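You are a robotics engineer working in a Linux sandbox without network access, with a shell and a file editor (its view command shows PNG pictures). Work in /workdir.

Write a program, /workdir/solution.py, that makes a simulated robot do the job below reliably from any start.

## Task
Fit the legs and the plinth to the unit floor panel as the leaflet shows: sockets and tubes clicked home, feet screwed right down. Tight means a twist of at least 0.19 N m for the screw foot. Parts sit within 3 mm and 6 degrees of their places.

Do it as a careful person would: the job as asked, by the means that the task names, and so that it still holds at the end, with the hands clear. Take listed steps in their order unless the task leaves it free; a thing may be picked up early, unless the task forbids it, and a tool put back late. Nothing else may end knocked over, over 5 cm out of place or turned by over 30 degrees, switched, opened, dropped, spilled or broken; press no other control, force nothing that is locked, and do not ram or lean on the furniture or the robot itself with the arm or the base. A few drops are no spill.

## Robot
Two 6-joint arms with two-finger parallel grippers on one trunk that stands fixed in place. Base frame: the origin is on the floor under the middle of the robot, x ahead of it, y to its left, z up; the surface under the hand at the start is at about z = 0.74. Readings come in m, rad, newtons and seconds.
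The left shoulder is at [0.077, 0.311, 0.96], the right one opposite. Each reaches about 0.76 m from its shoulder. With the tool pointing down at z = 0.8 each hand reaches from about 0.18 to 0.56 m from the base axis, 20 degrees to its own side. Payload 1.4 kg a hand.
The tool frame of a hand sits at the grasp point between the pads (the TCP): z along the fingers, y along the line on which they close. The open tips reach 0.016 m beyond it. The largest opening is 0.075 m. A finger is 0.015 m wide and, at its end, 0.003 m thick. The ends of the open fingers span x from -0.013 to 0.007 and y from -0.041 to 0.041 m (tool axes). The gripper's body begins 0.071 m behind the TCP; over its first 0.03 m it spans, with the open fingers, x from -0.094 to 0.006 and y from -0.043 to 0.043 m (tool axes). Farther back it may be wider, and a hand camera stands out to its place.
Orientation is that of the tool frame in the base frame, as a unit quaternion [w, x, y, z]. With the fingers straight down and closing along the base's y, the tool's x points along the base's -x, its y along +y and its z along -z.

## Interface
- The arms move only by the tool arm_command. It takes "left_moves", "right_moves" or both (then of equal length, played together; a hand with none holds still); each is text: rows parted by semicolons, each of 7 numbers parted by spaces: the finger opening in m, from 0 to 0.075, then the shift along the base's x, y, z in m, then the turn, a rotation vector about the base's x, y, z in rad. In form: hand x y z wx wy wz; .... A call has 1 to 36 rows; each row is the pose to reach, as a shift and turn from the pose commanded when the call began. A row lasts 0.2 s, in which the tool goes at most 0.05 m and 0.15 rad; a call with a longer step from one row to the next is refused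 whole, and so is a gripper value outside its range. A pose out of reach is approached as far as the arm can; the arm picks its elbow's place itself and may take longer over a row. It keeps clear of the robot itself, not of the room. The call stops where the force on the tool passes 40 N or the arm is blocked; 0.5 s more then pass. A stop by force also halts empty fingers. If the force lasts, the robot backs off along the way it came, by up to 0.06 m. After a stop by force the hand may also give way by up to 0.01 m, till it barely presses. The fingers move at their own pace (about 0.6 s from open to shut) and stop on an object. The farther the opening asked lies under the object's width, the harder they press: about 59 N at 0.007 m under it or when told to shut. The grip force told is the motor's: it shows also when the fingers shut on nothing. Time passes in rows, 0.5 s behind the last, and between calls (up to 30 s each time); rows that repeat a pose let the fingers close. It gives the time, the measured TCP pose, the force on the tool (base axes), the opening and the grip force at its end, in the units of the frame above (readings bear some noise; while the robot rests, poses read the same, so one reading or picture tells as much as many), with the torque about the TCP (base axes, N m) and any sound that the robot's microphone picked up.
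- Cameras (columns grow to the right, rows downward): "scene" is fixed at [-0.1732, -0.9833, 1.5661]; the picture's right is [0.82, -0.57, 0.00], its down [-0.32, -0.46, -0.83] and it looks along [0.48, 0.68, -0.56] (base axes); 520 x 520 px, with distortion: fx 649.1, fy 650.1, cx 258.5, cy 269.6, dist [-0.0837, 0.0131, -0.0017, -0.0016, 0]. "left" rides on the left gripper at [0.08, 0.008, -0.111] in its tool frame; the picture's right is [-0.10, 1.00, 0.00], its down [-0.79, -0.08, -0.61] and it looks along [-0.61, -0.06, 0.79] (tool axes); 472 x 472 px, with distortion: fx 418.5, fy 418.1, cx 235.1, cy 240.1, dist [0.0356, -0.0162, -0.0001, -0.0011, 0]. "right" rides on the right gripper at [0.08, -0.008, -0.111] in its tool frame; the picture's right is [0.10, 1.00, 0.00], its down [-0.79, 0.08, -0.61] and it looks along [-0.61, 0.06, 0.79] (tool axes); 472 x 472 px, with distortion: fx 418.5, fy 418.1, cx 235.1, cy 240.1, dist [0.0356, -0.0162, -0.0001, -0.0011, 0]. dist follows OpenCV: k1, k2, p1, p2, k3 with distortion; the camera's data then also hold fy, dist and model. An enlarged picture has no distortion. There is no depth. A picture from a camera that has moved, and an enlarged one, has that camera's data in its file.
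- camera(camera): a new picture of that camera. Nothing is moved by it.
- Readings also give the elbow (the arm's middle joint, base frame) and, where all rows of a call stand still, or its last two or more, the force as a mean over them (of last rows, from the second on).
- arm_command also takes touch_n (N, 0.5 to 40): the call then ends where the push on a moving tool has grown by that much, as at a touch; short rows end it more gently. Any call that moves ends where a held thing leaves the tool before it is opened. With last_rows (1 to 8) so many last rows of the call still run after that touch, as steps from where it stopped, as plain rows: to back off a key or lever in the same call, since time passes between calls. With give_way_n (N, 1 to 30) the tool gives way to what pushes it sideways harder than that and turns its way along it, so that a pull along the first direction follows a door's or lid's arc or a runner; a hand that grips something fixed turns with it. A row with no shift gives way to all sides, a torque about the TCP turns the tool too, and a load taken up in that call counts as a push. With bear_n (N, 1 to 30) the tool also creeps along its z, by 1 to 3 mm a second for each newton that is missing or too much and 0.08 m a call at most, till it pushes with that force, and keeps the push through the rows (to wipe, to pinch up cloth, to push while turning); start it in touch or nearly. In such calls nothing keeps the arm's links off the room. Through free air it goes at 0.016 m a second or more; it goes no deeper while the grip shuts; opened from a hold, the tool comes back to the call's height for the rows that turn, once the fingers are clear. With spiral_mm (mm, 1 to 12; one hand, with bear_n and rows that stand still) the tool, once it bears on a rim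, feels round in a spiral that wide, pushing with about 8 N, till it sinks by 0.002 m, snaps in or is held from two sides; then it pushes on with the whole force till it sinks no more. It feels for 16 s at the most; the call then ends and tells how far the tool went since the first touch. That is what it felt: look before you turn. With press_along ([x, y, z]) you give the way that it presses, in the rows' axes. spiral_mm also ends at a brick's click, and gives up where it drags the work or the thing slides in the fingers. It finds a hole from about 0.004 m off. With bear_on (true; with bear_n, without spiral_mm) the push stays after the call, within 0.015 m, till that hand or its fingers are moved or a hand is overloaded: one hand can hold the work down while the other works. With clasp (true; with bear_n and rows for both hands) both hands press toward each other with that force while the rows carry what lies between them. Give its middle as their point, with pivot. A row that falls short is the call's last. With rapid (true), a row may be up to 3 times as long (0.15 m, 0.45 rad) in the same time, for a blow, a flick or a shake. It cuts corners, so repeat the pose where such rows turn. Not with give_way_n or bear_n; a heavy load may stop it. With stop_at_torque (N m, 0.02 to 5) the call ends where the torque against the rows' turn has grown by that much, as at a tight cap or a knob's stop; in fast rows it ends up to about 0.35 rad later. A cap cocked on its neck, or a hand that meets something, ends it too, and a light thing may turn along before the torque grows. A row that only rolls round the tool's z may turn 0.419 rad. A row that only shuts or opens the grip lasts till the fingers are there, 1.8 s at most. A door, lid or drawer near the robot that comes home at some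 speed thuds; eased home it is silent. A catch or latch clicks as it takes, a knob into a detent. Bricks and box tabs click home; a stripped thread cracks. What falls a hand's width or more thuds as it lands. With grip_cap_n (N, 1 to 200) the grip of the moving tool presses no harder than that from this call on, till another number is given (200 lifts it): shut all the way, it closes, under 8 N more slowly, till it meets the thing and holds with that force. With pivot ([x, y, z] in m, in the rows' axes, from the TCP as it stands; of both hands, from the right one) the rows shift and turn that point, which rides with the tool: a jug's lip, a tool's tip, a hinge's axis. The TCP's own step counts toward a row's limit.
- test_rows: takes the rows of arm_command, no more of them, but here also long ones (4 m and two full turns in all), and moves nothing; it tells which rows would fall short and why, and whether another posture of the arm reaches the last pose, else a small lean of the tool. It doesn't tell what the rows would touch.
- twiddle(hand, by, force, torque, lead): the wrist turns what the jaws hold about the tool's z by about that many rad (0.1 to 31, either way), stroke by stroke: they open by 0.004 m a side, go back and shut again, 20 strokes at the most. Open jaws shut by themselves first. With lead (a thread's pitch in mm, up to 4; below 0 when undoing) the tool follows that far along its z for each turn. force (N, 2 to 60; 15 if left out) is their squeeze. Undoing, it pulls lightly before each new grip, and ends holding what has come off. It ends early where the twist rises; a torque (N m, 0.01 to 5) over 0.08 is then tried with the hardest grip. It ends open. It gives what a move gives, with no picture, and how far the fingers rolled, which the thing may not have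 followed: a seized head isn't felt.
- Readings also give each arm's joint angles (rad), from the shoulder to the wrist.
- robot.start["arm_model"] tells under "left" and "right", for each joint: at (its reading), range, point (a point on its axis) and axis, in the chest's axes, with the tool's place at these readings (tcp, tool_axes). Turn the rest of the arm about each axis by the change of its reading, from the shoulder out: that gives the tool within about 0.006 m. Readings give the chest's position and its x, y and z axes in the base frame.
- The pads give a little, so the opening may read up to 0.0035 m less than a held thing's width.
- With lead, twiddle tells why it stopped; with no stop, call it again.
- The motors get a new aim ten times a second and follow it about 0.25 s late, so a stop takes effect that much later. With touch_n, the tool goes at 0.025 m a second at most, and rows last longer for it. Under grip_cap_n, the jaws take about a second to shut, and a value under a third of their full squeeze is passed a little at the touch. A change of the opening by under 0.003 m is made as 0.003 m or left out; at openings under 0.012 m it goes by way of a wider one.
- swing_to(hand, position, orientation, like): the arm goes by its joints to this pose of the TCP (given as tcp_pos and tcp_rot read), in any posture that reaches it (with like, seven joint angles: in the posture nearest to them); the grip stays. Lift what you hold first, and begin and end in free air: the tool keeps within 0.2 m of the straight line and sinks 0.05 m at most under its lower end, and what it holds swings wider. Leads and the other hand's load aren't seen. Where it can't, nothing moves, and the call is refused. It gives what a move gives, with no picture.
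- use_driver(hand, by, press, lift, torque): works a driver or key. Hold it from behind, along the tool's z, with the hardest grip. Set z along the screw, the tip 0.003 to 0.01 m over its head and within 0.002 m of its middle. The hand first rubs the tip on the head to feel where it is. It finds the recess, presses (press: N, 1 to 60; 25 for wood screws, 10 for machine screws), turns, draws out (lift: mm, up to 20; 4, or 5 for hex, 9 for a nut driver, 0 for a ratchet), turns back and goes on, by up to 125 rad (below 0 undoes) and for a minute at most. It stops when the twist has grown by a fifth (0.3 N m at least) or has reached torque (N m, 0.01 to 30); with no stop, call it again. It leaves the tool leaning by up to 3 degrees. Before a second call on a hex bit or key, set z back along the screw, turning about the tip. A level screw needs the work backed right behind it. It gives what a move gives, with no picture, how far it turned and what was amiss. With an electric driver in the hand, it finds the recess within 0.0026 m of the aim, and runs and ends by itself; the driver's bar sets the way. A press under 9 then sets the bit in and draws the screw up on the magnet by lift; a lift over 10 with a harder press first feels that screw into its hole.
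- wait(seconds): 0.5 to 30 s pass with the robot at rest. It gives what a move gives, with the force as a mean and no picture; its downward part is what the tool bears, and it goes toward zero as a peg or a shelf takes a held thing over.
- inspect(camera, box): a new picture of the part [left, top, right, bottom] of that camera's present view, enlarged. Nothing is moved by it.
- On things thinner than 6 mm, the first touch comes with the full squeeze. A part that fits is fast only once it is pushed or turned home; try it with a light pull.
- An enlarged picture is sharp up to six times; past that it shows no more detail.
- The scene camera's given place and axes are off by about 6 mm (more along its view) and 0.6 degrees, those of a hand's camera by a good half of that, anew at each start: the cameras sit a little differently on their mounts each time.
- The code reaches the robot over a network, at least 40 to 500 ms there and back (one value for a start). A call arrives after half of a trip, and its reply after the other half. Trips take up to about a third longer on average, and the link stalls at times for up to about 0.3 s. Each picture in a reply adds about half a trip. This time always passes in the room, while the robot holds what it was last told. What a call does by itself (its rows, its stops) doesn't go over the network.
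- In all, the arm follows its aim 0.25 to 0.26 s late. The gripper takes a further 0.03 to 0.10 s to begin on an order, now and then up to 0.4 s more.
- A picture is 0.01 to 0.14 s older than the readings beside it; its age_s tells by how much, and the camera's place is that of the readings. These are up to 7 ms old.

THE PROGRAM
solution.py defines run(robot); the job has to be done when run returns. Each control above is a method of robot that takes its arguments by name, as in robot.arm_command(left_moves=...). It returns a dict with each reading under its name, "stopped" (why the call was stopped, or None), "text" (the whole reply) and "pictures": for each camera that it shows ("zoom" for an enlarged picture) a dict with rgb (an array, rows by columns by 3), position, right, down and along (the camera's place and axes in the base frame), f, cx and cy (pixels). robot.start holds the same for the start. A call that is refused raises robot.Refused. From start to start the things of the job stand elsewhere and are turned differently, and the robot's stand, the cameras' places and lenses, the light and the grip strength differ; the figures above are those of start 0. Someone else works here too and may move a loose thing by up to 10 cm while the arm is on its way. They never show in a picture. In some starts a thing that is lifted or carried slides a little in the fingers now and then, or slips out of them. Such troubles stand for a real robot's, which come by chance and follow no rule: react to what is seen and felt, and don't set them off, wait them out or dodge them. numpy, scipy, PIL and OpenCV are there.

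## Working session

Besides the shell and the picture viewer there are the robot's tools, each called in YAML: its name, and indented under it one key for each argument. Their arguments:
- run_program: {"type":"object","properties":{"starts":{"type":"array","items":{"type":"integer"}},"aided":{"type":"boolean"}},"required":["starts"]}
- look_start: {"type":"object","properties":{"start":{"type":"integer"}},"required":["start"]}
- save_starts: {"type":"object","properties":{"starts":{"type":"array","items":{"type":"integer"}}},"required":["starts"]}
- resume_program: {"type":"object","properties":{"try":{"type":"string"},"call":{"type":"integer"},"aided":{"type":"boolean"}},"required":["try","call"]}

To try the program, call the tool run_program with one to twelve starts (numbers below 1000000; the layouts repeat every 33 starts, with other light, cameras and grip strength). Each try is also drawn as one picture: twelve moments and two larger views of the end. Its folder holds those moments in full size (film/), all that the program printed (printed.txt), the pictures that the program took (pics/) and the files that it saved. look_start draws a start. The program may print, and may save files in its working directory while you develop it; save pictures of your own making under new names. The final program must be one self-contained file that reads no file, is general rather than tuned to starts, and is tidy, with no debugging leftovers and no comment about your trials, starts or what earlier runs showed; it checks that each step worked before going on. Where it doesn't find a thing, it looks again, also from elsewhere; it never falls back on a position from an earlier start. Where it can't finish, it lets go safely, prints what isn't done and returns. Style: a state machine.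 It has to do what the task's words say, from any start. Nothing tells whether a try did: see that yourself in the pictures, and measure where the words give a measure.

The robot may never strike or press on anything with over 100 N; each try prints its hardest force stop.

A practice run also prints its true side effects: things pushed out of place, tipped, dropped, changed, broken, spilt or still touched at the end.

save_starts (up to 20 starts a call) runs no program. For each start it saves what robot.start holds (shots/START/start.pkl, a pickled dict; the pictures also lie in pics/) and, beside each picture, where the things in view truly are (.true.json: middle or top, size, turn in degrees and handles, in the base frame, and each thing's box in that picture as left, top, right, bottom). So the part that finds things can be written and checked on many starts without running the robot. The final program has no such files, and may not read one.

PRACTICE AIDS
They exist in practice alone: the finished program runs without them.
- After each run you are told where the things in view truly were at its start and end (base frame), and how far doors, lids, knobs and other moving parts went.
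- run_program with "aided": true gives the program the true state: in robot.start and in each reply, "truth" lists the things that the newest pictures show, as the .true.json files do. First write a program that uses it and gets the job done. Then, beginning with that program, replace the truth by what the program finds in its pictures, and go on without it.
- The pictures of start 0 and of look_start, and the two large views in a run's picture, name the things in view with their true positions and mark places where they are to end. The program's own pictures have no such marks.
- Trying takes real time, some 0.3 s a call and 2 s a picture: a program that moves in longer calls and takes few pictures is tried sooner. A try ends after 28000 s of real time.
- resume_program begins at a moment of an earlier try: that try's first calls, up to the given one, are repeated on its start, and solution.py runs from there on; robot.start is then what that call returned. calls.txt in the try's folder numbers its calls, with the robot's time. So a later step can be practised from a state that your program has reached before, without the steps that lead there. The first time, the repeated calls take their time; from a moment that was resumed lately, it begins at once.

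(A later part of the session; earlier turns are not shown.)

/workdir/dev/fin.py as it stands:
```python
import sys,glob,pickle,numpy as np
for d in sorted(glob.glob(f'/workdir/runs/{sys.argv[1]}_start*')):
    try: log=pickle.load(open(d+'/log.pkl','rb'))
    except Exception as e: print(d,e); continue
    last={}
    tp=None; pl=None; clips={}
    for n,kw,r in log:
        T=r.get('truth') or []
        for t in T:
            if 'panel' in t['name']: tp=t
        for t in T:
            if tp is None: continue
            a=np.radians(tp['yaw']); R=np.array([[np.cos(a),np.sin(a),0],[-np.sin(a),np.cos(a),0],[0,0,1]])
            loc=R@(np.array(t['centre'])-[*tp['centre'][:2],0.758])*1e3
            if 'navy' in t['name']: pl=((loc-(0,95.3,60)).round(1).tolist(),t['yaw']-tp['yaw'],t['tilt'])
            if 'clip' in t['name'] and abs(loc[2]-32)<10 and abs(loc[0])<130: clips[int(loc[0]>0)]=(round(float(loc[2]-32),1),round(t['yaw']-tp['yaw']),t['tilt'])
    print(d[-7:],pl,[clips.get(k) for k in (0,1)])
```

run_program:
  starts: [130,123,114,103,118,128,110,120,111,126,107,122]
  aided: true

```text
start 130: the program ran to its end; ended at 3073 s after 1402 calls; force stops 0; side effects: none; picture: runs/052_start130/film.png
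truly, at the start (base frame, m): unit floor panel middle [0.549, -0.106, 0.749], turned -90.0 degrees; plinth clip middle [0.389, 0.01, 0.748], turned 164.0 degrees; plinth clip middle [0.408, -0.586, 0.748], turned -81.0 degrees; short navy plinth middle [0.738, -0.044, 0.805], turned -84.0 degrees; leg socket middle [0.555, 0.328, 0.758], turned 135.0 degrees; leg tube middle [0.376, 0.139, 0.756], turned 84.0 degrees; leg socket middle [0.524, -0.313, 0.768], turned -97.0 degrees; leg tube middle [0.379, -0.302, 0.756], turned -14.0 degrees; screw foot middle [0.75, -0.411, 0.76], turned -62.0 degrees; leg socket middle [0.484, 0.101, 0.759], turned -59.0 degrees; leg tube middle [0.395, 0.199, 0.79], turned -76.0 degrees; screw foot middle [0.698, 0.209, 0.76], turned -162.0 degrees; leg socket middle [0.513, -0.4, 0.768], turned -97.0 degrees; leg tube middle [0.389, -0.436, 0.756], turned -82.0 degrees; screw foot middle [0.372, -0.198, 0.76], turned 154.0 degrees; leg parts holder middle [0.584, 0.145, 0.751], turned -92.0 degrees
truly, at the end (base frame, m): unit floor panel middle [0.545, -0.104, 0.749], turned -92.0 degrees; plinth clip middle [0.6, -0.211, 0.79], turned -90.0 degrees; plinth clip middle [0.608, -0.002, 0.79], turned -92.0 degrees; short navy plinth middle [0.764, -0.069, 0.783], turned -102.0 degrees; leg socket middle [0.474, 0.004, 0.764], turned 97.0 degrees; leg tube middle [0.588, -0.211, 0.813], turned -161.0 degrees; screw foot middle [0.588, -0.211, 0.867], turned -12.0 degrees; leg socket middle [0.596, -0.001, 0.764], turned -71.0 degrees; leg tube middle [0.466, -0.206, 0.813], turned 102.0 degrees; screw foot middle [0.474, 0.004, 0.867], turned 124.0 degrees; leg socket middle [0.466, -0.206, 0.764], turned -25.0 degrees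; leg tube middle [0.596, -0.001, 0.813], turned -99.0 degrees; screw foot middle [0.466, -0.206, 0.867], turned -163.0 degrees; leg socket middle [0.588, -0.211, 0.764], turned -80.0 degrees; leg tube middle [0.474, 0.004, 0.813], turned 142.0 degrees; screw foot middle [0.596, -0.001, 0.867], turned 165.0 degrees
take: the foot was missed
set_down: a part slipped out of the right hand
take_plinth: a part slipped out of the right hand
recover: a part slipped out of the left hand
choose: no plinth is in sight
choose: no plinth is in sight
choose: no plinth is in sight
choose: no plinth is in sight
choose: no plinth is in sight
choose: no plinth is in sight
choose: no plinth is in sight
not done: plinth 1

start 123: the program ran to its end; ended at 2253 s after 1059 calls; force stops 0; side effects: none; picture: runs/052_start123/film.png
truly, at the start (base frame, m): unit floor panel middle [0.395, 0.05, 0.749], turned -90.0 degrees; plinth clip middle [0.304, 0.537, 0.748], turned 99.0 degrees; plinth clip middle [0.332, -0.356, 0.748], turned 90.0 degrees; short navy plinth middle [0.652, 0.123, 0.8], turned -90.0 degrees; leg tube middle [0.22, 0.173, 0.756], turned 143.0 degrees; leg socket middle [0.381, -0.171, 0.768], turned -90.0 degrees; leg tube middle [0.252, -0.112, 0.756], turned -75.0 degrees; screw foot middle [0.503, -0.354, 0.76], turned -94.0 degrees; leg socket middle [0.381, 0.271, 0.768], turned -90.0 degrees; leg tube middle [0.275, 0.294, 0.756], turned 150.0 degrees; screw foot middle [0.591, 0.2, 0.76], turned 93.0 degrees; leg socket middle [0.381, -0.259, 0.768], turned -90.0 degrees; leg tube middle [0.252, -0.242, 0.756], turned 152.0 degrees; screw foot middle [0.604, -0.072, 0.76], turned -94.0 degrees; leg parts holder middle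 [0.425, -0.215, 0.751], turned -90.0 degrees; leg parts holder middle [0.425, 0.315, 0.751], turned -90.0 degrees
truly, at the end (base frame, m): unit floor panel middle [0.388, 0.051, 0.749], turned -93.0 degrees; plinth clip middle [0.454, 0.152, 0.79], turned -94.0 degrees; plinth clip middle [0.442, -0.057, 0.791], turned -94.0 degrees; short navy plinth middle [0.483, 0.045, 0.818], turned -94.0 degrees; leg socket middle [0.318, 0.16, 0.764], turned -91.0 degrees; leg tube middle [0.429, -0.057, 0.813], turned 127.0 degrees; screw foot middle [0.44, 0.153, 0.867], turned 101.0 degrees; leg socket middle [0.307, -0.05, 0.764], turned -68.0 degrees; leg tube middle [0.318, 0.16, 0.813], turned -51.0 degrees; screw foot middle [0.429, -0.057, 0.867], turned -52.0 degrees; leg socket middle [0.44, 0.153, 0.764], turned -103.0 degrees; leg tube middle [0.307, -0.05, 0.813], turned 43.0 degrees; screw foot middle [0.307, -0.05, 0.867], turned 49.0 degrees; leg socket middle [0.429, -0.057, 0.764], turned -74.0 degrees; leg tube middle [0.44, 0.153, 0.813], turned -87.0 degrees; screw foot middle [0.318, 0.16, 0.867], turned -63.0 degrees
insert: the socket did not go in
choose: no foot is in sight
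legs and plinth are fitted

start 114: the program ran to its end; ended at 2159 s after 1073 calls; force stops 0; side effects: none; picture: runs/052_start114/film.png
truly, at the start (base frame, m): unit floor panel middle [0.495, -0.1, 0.749], turned -90.0 degrees; plinth clip middle [0.39, 0.401, 0.748], turned 53.0 degrees; plinth clip middle [0.47, -0.524, 0.748], turned 94.0 degrees; short navy plinth middle [0.758, -0.09, 0.8], turned -86.0 degrees; leg socket middle [0.502, 0.291, 0.758], turned 89.0 degrees; leg tube middle [0.352, 0.111, 0.756], turned 38.0 degrees; screw foot middle [0.605, 0.321, 0.76], turned -165.0 degrees; leg socket middle [0.48, -0.321, 0.768], turned -90.0 degrees; leg tube middle [0.323, -0.166, 0.756], turned 83.0 degrees; screw foot middle [0.386, -0.442, 0.76], turned -84.0 degrees; leg tube middle [0.41, 0.251, 0.756], turned 71.0 degrees; screw foot middle [0.675, 0.151, 0.76], turned 148.0 degrees; leg socket middle [0.48, -0.409, 0.768], turned -90.0 degrees; leg tube middle [0.34, -0.333, 0.756], turned 120.0 degrees; screw foot middle [0.681, -0.418, 0.76], turned 61.0 degrees; leg parts holder middle [0.524, -0.365, 0.751], turned -90.0 degrees
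truly, at the end (base frame, m): unit floor panel middle [0.493, -0.1, 0.749], turned -92.0 degrees; plinth clip middle [0.556, 0.004, 0.791], turned -91.0 degrees; plinth clip middle [0.548, -0.206, 0.79], turned -90.0 degrees; short navy plinth middle [0.587, -0.102, 0.818], turned -92.0 degrees; leg socket middle [0.543, 0.004, 0.764], turned 57.0 degrees; leg tube middle [0.422, 0.008, 0.813], turned 138.0 degrees; screw foot middle [0.544, 0.004, 0.867], turned 163.0 degrees; leg socket middle [0.536, -0.206, 0.764], turned -82.0 degrees; leg tube middle [0.536, -0.206, 0.813], turned -57.0 degrees; screw foot middle [0.536, -0.206, 0.867], turned -50.0 degrees; leg socket middle [0.414, -0.202, 0.764], turned 15.0 degrees; leg tube middle [0.544, 0.004, 0.813], turned 135.0 degrees; screw foot middle [0.414, -0.202, 0.867], turned 145.0 degrees; leg socket middle [0.422, 0.008, 0.764], turned -33.0 degrees; leg tube middle [0.414, -0.202, 0.813], turned 162.0 degrees; screw foot middle [0.422, 0.008, 0.867], turned 114.0 degrees
take_plinth: a part slipped out of the right hand
recover: a part slipped out of the left hand
take_plinth: the plinth is not where it was
legs and plinth are fitted

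start 103: the program ran to its end; ended at 2229 s after 986 calls; force stops 0; side effects: none; picture: runs/052_start103/film.png
truly, at the start (base frame, m): unit floor panel middle [0.505, 0.037, 0.749], turned -90.0 degrees; plinth clip middle [0.34, 0.175, 0.748], turned 177.0 degrees; plinth clip middle [0.388, -0.404, 0.748], turned -138.0 degrees; short navy plinth middle [0.664, 0.025, 0.805], turned -90.0 degrees; leg socket middle [0.65, 0.392, 0.758], turned -177.0 degrees; leg tube middle [0.398, 0.244, 0.79], turned -79.0 degrees; screw foot middle [0.779, 0.306, 0.76], turned 58.0 degrees; leg socket middle [0.481, -0.171, 0.768], turned -90.0 degrees; leg tube middle [0.402, -0.206, 0.756], turned 102.0 degrees; screw foot middle [0.688, -0.198, 0.76], turned -15.0 degrees; leg socket middle [0.484, 0.263, 0.768], turned -87.0 degrees; leg tube middle [0.353, 0.339, 0.79], turned -94.0 degrees; screw foot middle [0.414, 0.454, 0.76], turned -121.0 degrees; leg socket middle [0.481, -0.259, 0.768], turned -90.0 degrees; leg tube middle [0.344, -0.317, 0.756], turned -142.0 degrees; screw foot middle [0.502, -0.359, 0.76], turned 116.0 degrees
truly, at the end (base frame, m): unit floor panel middle [0.503, 0.041, 0.749], turned -92.0 degrees; plinth clip middle [0.568, 0.143, 0.79], turned -94.0 degrees; plinth clip middle [0.558, -0.066, 0.79], turned -93.0 degrees; short navy plinth middle [0.599, 0.036, 0.818], turned -93.0 degrees; leg socket middle [0.424, -0.06, 0.764], turned 128.0 degrees; leg tube middle [0.546, -0.065, 0.813], turned -112.0 degrees; screw foot middle [0.424, -0.06, 0.867], turned -42.0 degrees; leg socket middle [0.546, -0.065, 0.764], turned -87.0 degrees; leg tube middle [0.424, -0.06, 0.813], turned 128.0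 degrees; screw foot middle [0.433, 0.149, 0.867], turned 33.0 degrees; leg socket middle [0.555, 0.144, 0.764], turned -94.0 degrees; leg tube middle [0.555, 0.144, 0.813], turned 119.0 degrees; screw foot middle [0.555, 0.144, 0.867], turned -164.0 degrees; leg tube middle [0.433, 0.149, 0.813], turned -148.0 degrees; screw foot middle [0.546, -0.065, 0.867], turned 148.0 degrees; leg parts holder middle [0.525, 0.309, 0.751], turned -87.0 degrees
legs and plinth are fitted

start 118: the program ran to its end; ended at 3390 s after 1581 calls; force stops 0; side effects: none; picture: runs/052_start118/film.png
truly, at the start (base frame, m): unit floor panel middle [0.545, -0.05, 0.749], turned -90.0 degrees; plinth clip middle [0.558, 0.403, 0.748], turned 74.0 degrees; plinth clip middle [0.415, -0.537, 0.748], turned -121.0 degrees; short navy plinth middle [0.711, -0.035, 0.805], turned -85.0 degrees; leg socket middle [0.54, 0.312, 0.759], turned -170.0 degrees; leg tube middle [0.443, 0.139, 0.79], turned 169.0 degrees; screw foot middle [0.748, 0.226, 0.76], turned 138.0 degrees; leg socket middle [0.54, -0.254, 0.768], turned -91.0 degrees; leg tube middle [0.386, -0.212, 0.756], turned 93.0 degrees; screw foot middle [0.792, -0.301, 0.76], turned -13.0 degrees; leg socket middle [0.531, 0.171, 0.768], turned -90.0 degrees; leg tube middle [0.397, 0.243, 0.756], turned 71.0 degrees; screw foot middle [0.38, -0.034, 0.76], turned -74.0 degrees; leg socket middle [0.54, -0.504, 0.758], turned 61.0 degrees; leg tube middle [0.411, -0.371, 0.756], turned 69.0 degrees; screw foot middle [0.454, -0.255, 0.76], turned 80.0 degrees
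truly, at the end (base frame, m): unit floor panel middle [0.547, -0.05, 0.749], turned -91.0 degrees; plinth clip middle [0.605, -0.155, 0.79], turned -91.0 degrees; plinth clip middle [0.608, 0.054, 0.79], turned -90.0 degrees; short navy plinth middle [0.711, -0.035, 0.805], turned -85.0 degrees; leg socket middle [0.471, -0.154, 0.764], turned 59.0 degrees; leg tube middle [0.595, 0.054, 0.813], turned 164.0 degrees; screw foot middle [0.473, 0.056, 0.867], turned 107.0 degrees; leg socket middle [0.593, -0.156, 0.764], turned -81.0 degrees; leg tube middle [0.471, -0.154, 0.813], turned -61.0 degrees; screw foot middle [0.788, -0.299, 0.76], turned -11.0 degrees; leg socket middle [0.595, 0.054, 0.764], turned -82.0 degrees; leg tube middle [0.473, 0.056, 0.813], turned 140.0 degrees; screw foot middle [0.595, 0.054, 0.867], turned -44.0 degrees; leg socket middle [0.473, 0.056, 0.764], turned 121.0 degrees; leg tube middle [0.593, -0.156, 0.813], turned 61.0 degrees; screw foot middle [0.593, -0.156, 0.867], turned 92.0 degrees
take: a part slipped out of the left hand
take: the socket is not where it was
take: the tube is not where it was
not done: foot 4, plinth 1

start 128: the program ran to its end; ended at 2748 s after 1154 calls; force stops 0; side effects: none; picture: runs/052_start128/film.png
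truly, at the start (base frame, m): unit floor panel middle [0.49, -0.05, 0.749], turned -97.0 degrees; plinth clip middle [0.496, 0.391, 0.748], turned 140.0 degrees; plinth clip middle [0.396, -0.443, 0.748], turned 73.0 degrees; short navy plinth middle [0.681, -0.009, 0.805], turned -96.0 degrees; leg socket middle [0.481, 0.259, 0.768], turned -90.0 degrees; leg tube middle [0.337, 0.204, 0.756], turned 87.0 degrees; screw foot middle [0.745, 0.297, 0.76], turned 88.0 degrees; leg socket middle [0.481, -0.271, 0.768], turned -90.0 degrees; leg tube middle [0.346, -0.284, 0.756], turned 85.0 degrees; screw foot middle [0.568, -0.437, 0.76], turned -110.0 degrees; leg socket middle [0.481, 0.171, 0.768], turned -90.0 degrees; leg tube middle [0.388, 0.183, 0.79], turned -92.0 degrees; screw foot middle [0.381, 0.329, 0.76], turned -4.0 degrees; leg socket middle [0.481, -0.359, 0.768], turned -90.0 degrees; leg tube middle [0.414, -0.279, 0.756], turned -89.0 degrees; screw foot middle [0.753, -0.215, 0.76], turned 155.0 degrees
truly, at the end (base frame, m): unit floor panel middle [0.488, -0.046, 0.749], turned -102.0 degrees; plinth clip middle [0.524, -0.161, 0.79], turned -106.0 degrees; plinth clip middle [0.569, 0.044, 0.79], turned -104.0 degrees; short navy plinth middle [0.581, -0.067, 0.818], turned -103.0 degrees; leg socket middle [0.437, 0.073, 0.764], turned -127.0 degrees; leg tube middle [0.437, 0.073, 0.813], turned 153.0 degrees; screw foot middle [0.437, 0.073, 0.867], turned 71.0 degrees; leg socket middle [0.392, -0.132, 0.764], turned -71.0 degrees; leg tube middle [0.511, -0.158, 0.813], turned -164.0 degrees; screw foot middle [0.511, -0.158, 0.867], turned -52.0 degrees; leg socket middle [0.556, 0.047, 0.764], turned -103.0 degrees; leg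 tube middle [0.556, 0.047, 0.813], turned 64.0 degrees; screw foot middle [0.556, 0.047, 0.867], turned -37.0 degrees; leg socket middle [0.511, -0.158, 0.764], turned -72.0 degrees; leg tube middle [0.392, -0.132, 0.813], turned -174.0 degrees; screw foot middle [0.392, -0.132, 0.867], turned 34.0 degrees
take: the foot is not where it was
legs and plinth are fitted

start 110: the program ran to its end; ended at 2275 s after 1060 calls; force stops 0; side effects: none; picture: runs/052_start110/film.png
truly, at the start (base frame, m): unit floor panel middle [0.407, -0.161, 0.749], turned -91.0 degrees; plinth clip middle [0.331, 0.275, 0.748], turned -173.0 degrees; plinth clip middle [0.261, -0.587, 0.748], turned 156.0 degrees; short navy plinth middle [0.646, -0.17, 0.805], turned -90.0 degrees; leg socket middle [0.457, 0.29, 0.758], turned -60.0 degrees; leg tube middle [0.291, 0.067, 0.79], turned -104.0 degrees; screw foot middle [0.361, 0.151, 0.76], turned -46.0 degrees; leg socket middle [0.431, -0.371, 0.768], turned -90.0 degrees; leg tube middle [0.352, -0.397, 0.79], turned -96.0 degrees; screw foot middle [0.588, -0.357, 0.76], turned 19.0 degrees; leg socket middle [0.431, 0.071, 0.768], turned -90.0 degrees; leg tube middle [0.297, 0.169, 0.756], turned 139.0 degrees; screw foot middle [0.623, 0.068, 0.76], turned 124.0 degrees; leg tube middle [0.289, -0.418, 0.756], turned -66.0 degrees; screw foot middle [0.663, -0.513, 0.76], turned -165.0 degrees; leg parts holder middle [0.475, 0.115, 0.751], turned -90.0 degrees
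truly, at the end (base frame, m): unit floor panel middle [0.407, -0.163, 0.749], turned -92.0 degrees; plinth clip middle [0.464, -0.27, 0.79], turned -91.0 degrees; plinth clip middle [0.469, -0.059, 0.79], turned -89.0 degrees; short navy plinth middle [0.502, -0.165, 0.818], turned -91.0 degrees; leg socket middle [0.335, -0.056, 0.764], turned -118.0 degrees; leg tube middle [0.451, -0.269, 0.813], turned -161.0 degrees; screw foot middle [0.451, -0.269, 0.867], turned -97.0 degrees; leg socket middle [0.457, -0.059, 0.764], turned -51.0 degrees; leg tube middle [0.457, -0.059, 0.813], turned -40.0 degrees; screw foot middle [0.329, -0.266, 0.867], turned 13.0 degrees; leg socket middle [0.329, -0.266, 0.764], turned -128.0 degrees; leg tube middle [0.329, -0.266, 0.813], turned -177.0 degrees; screw foot middle [0.457, -0.059, 0.867], turned 107.0 degrees; leg socket middle [0.451, -0.269, 0.764], turned -161.0 degrees; leg tube middle [0.335, -0.056, 0.813], turned 144.0 degrees; screw foot middle [0.335, -0.056, 0.867], turned -102.0 degrees
take: the clip is not where it was
legs and plinth are fitted

start 120: the program ran to its end; ended at 2709 s after 1246 calls; force stops 0; side effects: none; picture: runs/052_start120/film.png
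truly, at the start (base frame, m): unit floor panel middle [0.425, -0.006, 0.749], turned -87.0 degrees; plinth clip middle [0.437, 0.395, 0.748], turned 54.0 degrees; plinth clip middle [0.437, -0.423, 0.748], turned -110.0 degrees; short navy plinth middle [0.658, 0.005, 0.805], turned -78.0 degrees; leg socket middle [0.402, 0.304, 0.768], turned -90.0 degrees; leg tube middle [0.283, 0.185, 0.756], turned 154.0 degrees; screw foot middle [0.599, 0.365, 0.76], turned 136.0 degrees; leg socket middle [0.426, -0.234, 0.768], turned -92.0 degrees; leg tube middle [0.332, -0.202, 0.79], turned -90.0 degrees; screw foot middle [0.656, -0.221, 0.76], turned 56.0 degrees; leg socket middle [0.402, 0.216, 0.768], turned -90.0 degrees; leg tube middle [0.29, 0.287, 0.756], turned -27.0 degrees; screw foot middle [0.618, 0.211, 0.76], turned 11.0 degrees; leg socket middle [0.423, -0.322, 0.768], turned -92.0 degrees; leg tube middle [0.274, -0.301, 0.756], turned 69.0 degrees; screw foot middle [0.27, -0.393, 0.76], turned -83.0 degrees
truly, at the end (base frame, m): unit floor panel middle [0.425, -0.008, 0.749], turned -89.0 degrees; plinth clip middle [0.482, 0.099, 0.79], turned -84.0 degrees; plinth clip middle [0.488, -0.111, 0.79], turned -86.0 degrees; short navy plinth middle [0.521, -0.004, 0.818], turned -88.0 degrees; leg socket middle [0.47, 0.098, 0.764], turned -119.0 degrees; leg tube middle [0.348, 0.096, 0.813], turned -161.0 degrees; screw foot middle [0.47, 0.098, 0.867], turned 101.0 degrees; leg socket middle [0.353, -0.114, 0.764], turned -72.0 degrees; leg tube middle [0.47, 0.098, 0.813], turned -61.0 degrees; screw foot middle [0.353, -0.114, 0.867], turned 76.0 degrees; leg socket middle [0.348, 0.096, 0.764], turned -119.0 degrees; leg tube middle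 [0.353, -0.114, 0.813], turned 153.0 degrees; screw foot middle [0.348, 0.096, 0.867], turned -12.0 degrees; leg socket middle [0.475, -0.112, 0.764], turned -61.0 degrees; leg tube middle [0.475, -0.112, 0.813], turned 175.0 degrees; screw foot middle [0.475, -0.112, 0.867], turned -22.0 degrees
take: the tube was missed
take: no free way for the left arm
take: no free way for the left arm
take: no free way for the left arm
take: the foot is not where it was
legs and plinth are fitted

start 111: the program ran to its end; ended at 2603 s after 1314 calls; force stops 0; side effects: none; picture: runs/052_start111/film.png
truly, at the start (base frame, m): unit floor panel middle [0.463, -0.045, 0.749], turned -6.0 degrees; plinth clip middle [0.351, 0.398, 0.748], turned 27.0 degrees; plinth clip middle [0.496, -0.476, 0.748], turned 151.0 degrees; short navy plinth middle [0.672, -0.074, 0.805], turned -89.0 degrees; leg socket middle [0.495, 0.256, 0.768], turned -90.0 degrees; leg tube middle [0.366, 0.152, 0.756], turned 124.0 degrees; screw foot middle [0.442, 0.369, 0.76], turned 0.0 degrees; leg socket middle [0.481, -0.271, 0.768], turned -90.0 degrees; leg tube middle [0.388, -0.239, 0.756], turned -125.0 degrees; screw foot middle [0.569, -0.271, 0.766], turned -90.0 degrees; leg socket middle [0.494, 0.168, 0.768], turned -90.0 degrees; leg tube middle [0.383, 0.228, 0.756], turned 134.0 degrees; screw foot middle [0.738, 0.128, 0.76], turned 101.0 degrees; leg socket middle [0.378, -0.428, 0.758], turned -111.0 degrees; leg tube middle [0.386, -0.332, 0.79], turned -79.0 degrees; screw foot middle [0.681, -0.316, 0.76], turned 20.0 degrees
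truly, at the end (base frame, m): unit floor panel middle [0.476, -0.052, 0.749], turned -14.0 degrees; plinth clip middle [0.592, -0.021, 0.79], turned -14.0 degrees; plinth clip middle [0.389, 0.031, 0.79], turned -15.0 degrees; short navy plinth middle [0.499, 0.039, 0.818], turned -14.0 degrees; leg socket middle [0.355, -0.099, 0.764], turned -141.0 degrees; leg tube middle [0.559, -0.151, 0.813], turned -158.0 degrees; screw foot middle [0.386, 0.019, 0.867], turned -61.0 degrees; leg socket middle [0.589, -0.032, 0.764], turned -71.0 degrees; leg tube middle [0.589, -0.032, 0.813], turned -140.0 degrees; screw foot middle [0.355, -0.099, 0.867], turned -60.0 degrees; leg socket middle [0.559, -0.151, 0.764], turned -132.0 degrees; leg tube middle [0.355, -0.099, 0.813], turned 144.0 degrees; screw foot middle [0.559, -0.151, 0.867], turned 103.0 degrees; leg socket middle [0.386, 0.019, 0.764], turned -56.0 degrees; leg tube middle [0.386, 0.019, 0.813], turned -15.0 degrees; screw foot middle [0.589, -0.032, 0.867], turned 38.0 degrees
take: the tube was missed
insert: the clip did not go home
insert: the clip did not go home
take_plinth: the plinth is not where it was
take_plinth: the plinth is not where it was
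legs and plinth are fitted

start 126: the program ran to its end; ended at 2076 s after 1057 calls; force stops 0; side effects: none; picture: runs/052_start126/film.png
truly, at the start (base frame, m): unit floor panel middle [0.455, 0.058, 0.749], turned -2.0 degrees; plinth clip middle [0.37, 0.442, 0.748], turned -126.0 degrees; plinth clip middle [0.377, -0.392, 0.748], turned -59.0 degrees; short navy plinth middle [0.66, 0.064, 0.805], turned -90.0 degrees; leg socket middle [0.482, 0.448, 0.758], turned 95.0 degrees; leg tube middle [0.361, 0.263, 0.756], turned 1.0 degrees; screw foot middle [0.726, 0.294, 0.76], turned 51.0 degrees; leg socket middle [0.51, -0.147, 0.768], turned -99.0 degrees; leg tube middle [0.354, -0.161, 0.756], turned 79.0 degrees; screw foot middle [0.609, -0.356, 0.76], turned 89.0 degrees; leg socket middle [0.474, 0.244, 0.768], turned -85.0 degrees; leg tube middle [0.377, 0.346, 0.79], turned -57.0 degrees; screw foot middle [0.696, 0.431, 0.76], turned -175.0 degrees; leg socket middle [0.496, -0.234, 0.768], turned -99.0 degrees; leg tube middle [0.402, -0.245, 0.756], turned 98.0 degrees; screw foot middle [0.516, -0.383, 0.76], turned -178.0 degrees
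truly, at the end (base frame, m): unit floor panel middle [0.453, 0.059, 0.749], turned -4.0 degrees; plinth clip middle [0.563, 0.11, 0.79], turned -6.0 degrees; short navy plinth middle [0.462, 0.153, 0.818], turned -4.0 degrees; leg socket middle [0.562, 0.098, 0.764], turned 50.0 degrees; leg tube middle [0.553, -0.024, 0.813], turned 25.0 degrees; screw foot middle [0.553, -0.024, 0.867], turned 19.0 degrees; leg socket middle [0.553, -0.024, 0.764], turned -90.0 degrees; screw foot middle [0.562, 0.098, 0.867], turned 131.0 degrees; leg socket middle [0.352, 0.114, 0.764], turned -107.0 degrees; leg tube middle [0.352, 0.114, 0.813], turned -101.0 degrees; leg tube middle [0.562, 0.098, 0.813], turned -131.0 degrees; leg parts holder middle [0.514, 0.291, 0.751], turned -85.0 degrees
take: a part slipped out of the left hand
legs and plinth are fitted

start 107: the program ran to its end; ended at 2421 s after 987 calls; force stops 0; side effects: none; picture: runs/052_start107/film.png
truly, at the start (base frame, m): unit floor panel middle [0.505, -0.099, 0.749], turned -89.0 degrees; plinth clip middle [0.694, 0.245, 0.748], turned -26.0 degrees; plinth clip middle [0.379, -0.534, 0.748], turned 26.0 degrees; short navy plinth middle [0.663, -0.1, 0.805], turned -90.0 degrees; leg socket middle [0.493, 0.216, 0.768], turned -89.0 degrees; leg tube middle [0.335, 0.124, 0.756], turned -33.0 degrees; leg socket middle [0.5, -0.321, 0.768], turned -94.0 degrees; leg tube middle [0.344, -0.186, 0.756], turned -98.0 degrees; screw foot middle [0.504, -0.548, 0.76], turned 28.0 degrees; leg socket middle [0.495, 0.128, 0.768], turned -89.0 degrees; leg tube middle [0.38, 0.225, 0.756], turned 139.0 degrees; screw foot middle [0.583, 0.353, 0.76], turned -72.0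 degrees; leg socket middle [0.483, -0.473, 0.759], turned 95.0 degrees; leg tube middle [0.393, -0.446, 0.756], turned 1.0 degrees; screw foot middle [0.35, -0.368, 0.76], turned -3.0 degrees; leg parts holder middle [0.541, -0.367, 0.751], turned -94.0 degrees
truly, at the end (base frame, m): unit floor panel middle [0.506, -0.105, 0.749], turned -91.0 degrees; plinth clip middle [0.568, -0.001, 0.79], turned -88.0 degrees; plinth clip middle [0.564, -0.211, 0.79], turned -88.0 degrees; short navy plinth middle [0.601, -0.106, 0.818], turned -91.0 degrees; leg socket middle [0.556, -0.001, 0.764], turned -110.0 degrees; leg tube middle [0.429, -0.208, 0.813], turned -168.0 degrees; screw foot middle [0.429, -0.208, 0.867], turned -88.0 degrees; leg socket middle [0.551, -0.211, 0.764], turned -85.0 degrees; leg tube middle [0.556, -0.001, 0.813], turned -145.0 degrees; screw foot middle [0.434, 0.002, 0.867], turned 101.0 degrees; leg socket middle [0.434, 0.002, 0.764], turned -106.0 degrees; leg tube middle [0.434, 0.002, 0.813], turned 159.0 degrees; screw foot middle [0.556, -0.001, 0.867], turned -103.0 degrees; leg socket middle [0.429, -0.208, 0.764], turned -166.0 degrees; leg tube middle [0.551, -0.211, 0.813], turned 125.0 degrees; screw foot middle [0.551, -0.211, 0.867], turned 15.0 degrees
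legs and plinth are fitted

start 122: the program ran to its end; ended at 3079 s after 1169 calls; force stops 0; side effects: none; picture: runs/052_start122/film.png
truly, at the start (base frame, m): unit floor panel middle [0.468, -0.149, 0.749], turned -87.0 degrees; plinth clip middle [0.458, 0.324, 0.748], turned -90.0 degrees; plinth clip middle [0.444, -0.638, 0.748], turned -34.0 degrees; short navy plinth middle [0.65, -0.144, 0.805], turned -88.0 degrees; leg socket middle [0.495, 0.181, 0.768], turned -87.0 degrees; leg tube middle [0.369, 0.049, 0.756], turned -4.0 degrees; screw foot middle [0.702, 0.076, 0.76], turned -90.0 degrees; leg socket middle [0.481, -0.371, 0.768], turned -90.0 degrees; leg tube middle [0.324, -0.377, 0.756], turned -128.0 degrees; screw foot middle [0.632, -0.369, 0.76], turned -84.0 degrees; leg socket middle [0.499, 0.093, 0.768], turned -87.0 degrees; leg tube middle [0.389, 0.155, 0.756], turned -152.0 degrees; screw foot middle [0.56, 0.319, 0.76], turned 144.0 degrees; leg socket middle [0.547, -0.562, 0.758], turned 49.0 degrees; leg tube middle [0.387, -0.452, 0.756], turned -88.0 degrees; screw foot middle [0.731, -0.305, 0.76], turned 79.0 degrees
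truly, at the end (base frame, m): unit floor panel middle [0.469, -0.146, 0.749], turned -88.0 degrees; plinth clip middle [0.532, -0.249, 0.79], turned -88.0 degrees; plinth clip middle [0.525, -0.041, 0.79], turned -90.0 degrees; short navy plinth middle [0.65, -0.144, 0.805], turned -88.0 degrees; leg socket middle [0.391, -0.044, 0.764], turned -111.0 degrees; leg tube middle [0.398, -0.254, 0.813], turned -96.0 degrees; screw foot middle [0.391, -0.044, 0.867], turned -78.0 degrees; leg socket middle [0.513, -0.04, 0.764], turned -53.0 degrees; leg tube middle [0.513, -0.04, 0.813], turned -153.0 degrees; screw foot middle [0.513, -0.04, 0.867], turned -44.0 degrees; leg socket middle [0.398, -0.254, 0.764], turned -120.0 degrees; leg tube middle [0.52, -0.25, 0.813], turned 169.0 degrees; screw foot middle [0.52, -0.25, 0.867], turned 68.0 degrees; leg socket middle [0.52, -0.25, 0.764], turned 80.0 degrees; leg tube middle [0.391, -0.044, 0.813], turned -139.0 degrees; screw foot middle [0.731, -0.305, 0.76], turned 79.0 degrees
take: the tube is not where it was
choose: no foot is in sight
choose: no foot can be brought to its seat
choose: no foot can be brought to its seat
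choose: no foot can be brought to its seat
choose: no foot can be brought to its seat
choose: no foot can be brought to its seat
choose: no foot can be brought to its seat
choose: no foot can be brought to its seat
choose: no foot can be brought to its seat
not done: foot 4, plinth 1
```

```bash
cd /workdir; python3 dev/fin.py 052; grep -n "CARRY" runs/052_start130/trace.txt | head; tail -n 60 runs/052_start130/trace.txt | cut -c1-190
```

```text
tart103 ([1.6, 0.8, -0.0], -1.0, 0) [(0.0, -2, 0), (0.0, -1, 0)]
tart107 ([-0.7, -0.3, -0.0], 0.0, 1) [(0.0, 3, 0), (0.0, 3, 0)]
tart110 ([-1.3, -0.3, -0.0], 1.0, 0) [(0.0, 3, 0), (0.0, 1, 0)]
tart111 ([0.3, -1.4, -0.0], 0.0, 0) [(0.0, -1, 0), (0.0, 0, 0)]
tart114 ([-1.3, -1.3, -0.0], 0.0, 0) [(1.0, 1, 5), (0.0, 2, 0)]
tart118 ([-17.9, 68.4, -13.0], 6.0, 0) [(0.0, 1, 0), (0.0, 0, 0)]
tart120 ([-2.3, 0.8, -0.0], 1.0, 0) [(0.0, 5, 0), (0.0, 3, 0)]
tart122 ([4.3, 85.7, -13.0], 0.0, 0) [(0.0, -2, 0), (0.0, 0, 0)]
tart123 ([1.0, -0.1, -0.0], -1.0, 0) [(0.0, -1, 0), (1.0, -1, 5)]
tart126 ([2.4, -0.9, -0.0], 0.0, 0) [(0.0, -2, 0), (0.0, -2, 0)]
tart128 ([1.2, 0.0, -0.0], -1.0, 0) [(0.0, -2, 0), (0.0, -4, 0)]
tart130 ([-42.6, 122.3, -35.0], -10.0, 90) [(0.0, 0, 0), (0.0, 2, 0)]
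495:[1048 2308s] CARRY right x0.13 h0.086 t68 m55>25 blind0.2 | left x-0.14 h0.086 t68 m40>25 blind0.2 cost 12.2 z0.80 final
[1025 2264s]   check [ 0.17 -0.1   0.43] 157.4000 False
[1026 2266s]   check [ 0.16 -0.03  0.45] 158.7000 False
[1027 2267s]   check [ 0.13 -0.11  0.41] 160.3000 False
[1028 2269s]   check [ 0.18 -0.15  0.46] 161.0000 True
[1036 2285s]   find_panel 3 [-1.4  1.6  0.   0.   0.   8.1] [np.float64(0.85), np.float64(0.8)]
[1037 2285s]   TRUE screw foot [-0.3 -0.4  0.2] yaw -72 tilt 0 panel [0.545, -0.104] -92.0000
[1040 2291s]   leg 0 [-1.9  1.7  2.3  1.   3.3 -0. ] 230 0.7700
[1040 2291s]   clip 0 0.6000 42.0000 42.0000 38.0000
[1041 2291s]   TRUE plinth clip [-0.  -0.6  0. ] yaw 0 tilt 0 panel [0.545, -0.104] -92.0000
[1044 2297s]   leg 1 [-1.   0.5  0.8  5.1 -1.4  0. ] 237 0.7600
[1044 2297s]   clip 1 2.1000 63.0000 63.0000 17.0000
[1045 2297s]   TRUE plinth clip [ 0.4 -1.3  0. ] yaw 2 tilt 0 panel [0.545, -0.104] -92.0000
[1048 2308s]   relocate plinth [-1. -0. -0.  1.  5. -3.] 170 0.7800
[1048 2308s] CARRY right x0.13 h0.086 t68 m55>25 blind0.2 | left x-0.14 h0.086 t68 m40>25 blind0.2 cost 12.2 z0.80 final
[1051 2318s]   board right [-1.  1. -1. -8. 21. -1.] 93 0.7400
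[1053 2324s]   board left [-7.  2.  1.  1.  7.  3.] 123 0.6500
[1061 2340s]   shut [(0.0499, 0.0483, array([-4., -0., -8.,  3., 22.,  0.])), (0.0363, 0.0344, array([ -1.,  -2.,  -1.,  -0.,   3., -11.]))]
[1062 2342s]   clasped [(0.0476, array([-3.,  0., -7.,  4., 21.,  0.])), (0.0363, array([ -1.,  -2.,  -2.,   1.,   2., -12.]))]
[1064 2343s]   TRUE short navy plinth [ 2.5 -1.3 -0.5] yaw 8 tilt 1 panel [0.545, -0.104] -92.0000
[1066 2349s]   carried [0.0355, 0.0331] [  1. -11.  -3. -55.   1.  38.]
[1067 2351s]   carried [0.0316, 0.0316] [ -0.  -9.  -2. -24.   1.  40.]
[1068 2353s]   ! arm_command stopped in row 4 (right hand): the held thing left the tool; the commanded pose is now the measured one | stopped in row 4 (right hand): the held thing left the 
[1068 2353s]   carried [0.0281, 0.0296] [ -2.  -9.  -7. -72.  14.  53.]
[1069 2353s]   slid? [ -2.  -3. -42.  69.  56.  23.] 80 0.3600 near 62 0.2600
[1069 2353s]   board left [  2. -10.  -0.  -5.   8.   9.] 62 0.2600
[1070 2353s]   slid? [  8.  -8. -41.  42.  23. -87.] 33 0.2200 near 8 0.0400
[1070 2353s]   board right [ 1. -1.  1.  2.  1. -5.] 8 0.0400
[1071 2359s]   ! arm_command stopped in row 7 (left hand): the held thing left the tool; the commanded pose is now the measured one | stopped in row 7 (left hand): the held thing left the to
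[1071 2359s] SETBACK take_plinth a part slipped out of the right hand 
[1072 2360s] SETBACK recover a part slipped out of the left hand 
[1081 2384s]   find_panel 3 [1.6 2.2 0.  0.  0.  5.8] [np.float64(0.81), np.float64(0.7)]
[1113 2449s]   former [('plinth', np.float64(0.06))]
[1113 2449s] survey 15 1 missing []
[1113 2449s] SETBACK choose no plinth is in sight 
[1119 2466s]   find_panel 2 [-2.4 -1.8  0.   0.   0.  -2.8] [np.float64(0.88), np.float64(0.77)]
[1161 2550s]   former []
[1161 2550s] survey 20 1 missing []
[1161 2550s] SETBACK choose no plinth is in sight 
[1166 2562s]   find_panel 2 [-0.2  1.2  0.   0.   0.   3.8] [np.float64(0.9), np.float64(0.85)]
[1207 2650s]   former []
[1207 2650s] survey 20 1 missing []
[1207 2650s] SETBACK choose no plinth is in sight 
[1215 2674s]   find_panel 3 [-0.2 -0.5  0.   0.   0.  -3.8] [np.float64(0.93), np.float64(0.87)]
[1257 2763s]   former []
[1257 2763s] survey 20 1 missing []
[1257 2763s] SETBACK choose no plinth is in sight 
[1261 2773s]   find_panel 2 [0.5 0.5 0.  0.  0.  2.9] [np.float64(0.89), np.float64(0.84)]
[1303 2856s]   former []
[1303 2856s] survey 20 1 missing []
[1303 2856s] SETBACK choose no plinth is in sight 
[1311 2880s]   find_panel 3 [ 1.2 -0.3  0.   0.   0.  -1.9] [np.float64(0.89), np.float64(0.84)]
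[1353 2965s]   former []
[1353 2965s] survey 20 1 missing []
[1353 2965s] SETBACK choose no plinth is in sight 
[1359 2980s]   find_panel 2 [-0.8 -1.3  0.   0.   0.  -4.6] [np.float64(0.91), np.float64(0.81)]
[1401 3066s]   former []
[1401 3066s] survey 20 1 missing []
[1401 3066s] SETBACK choose no plinth is in sight 
[1402 3073s] END ['plinth 1'] 11 setbacks
[1402 3073s] cpu 242.6322
```

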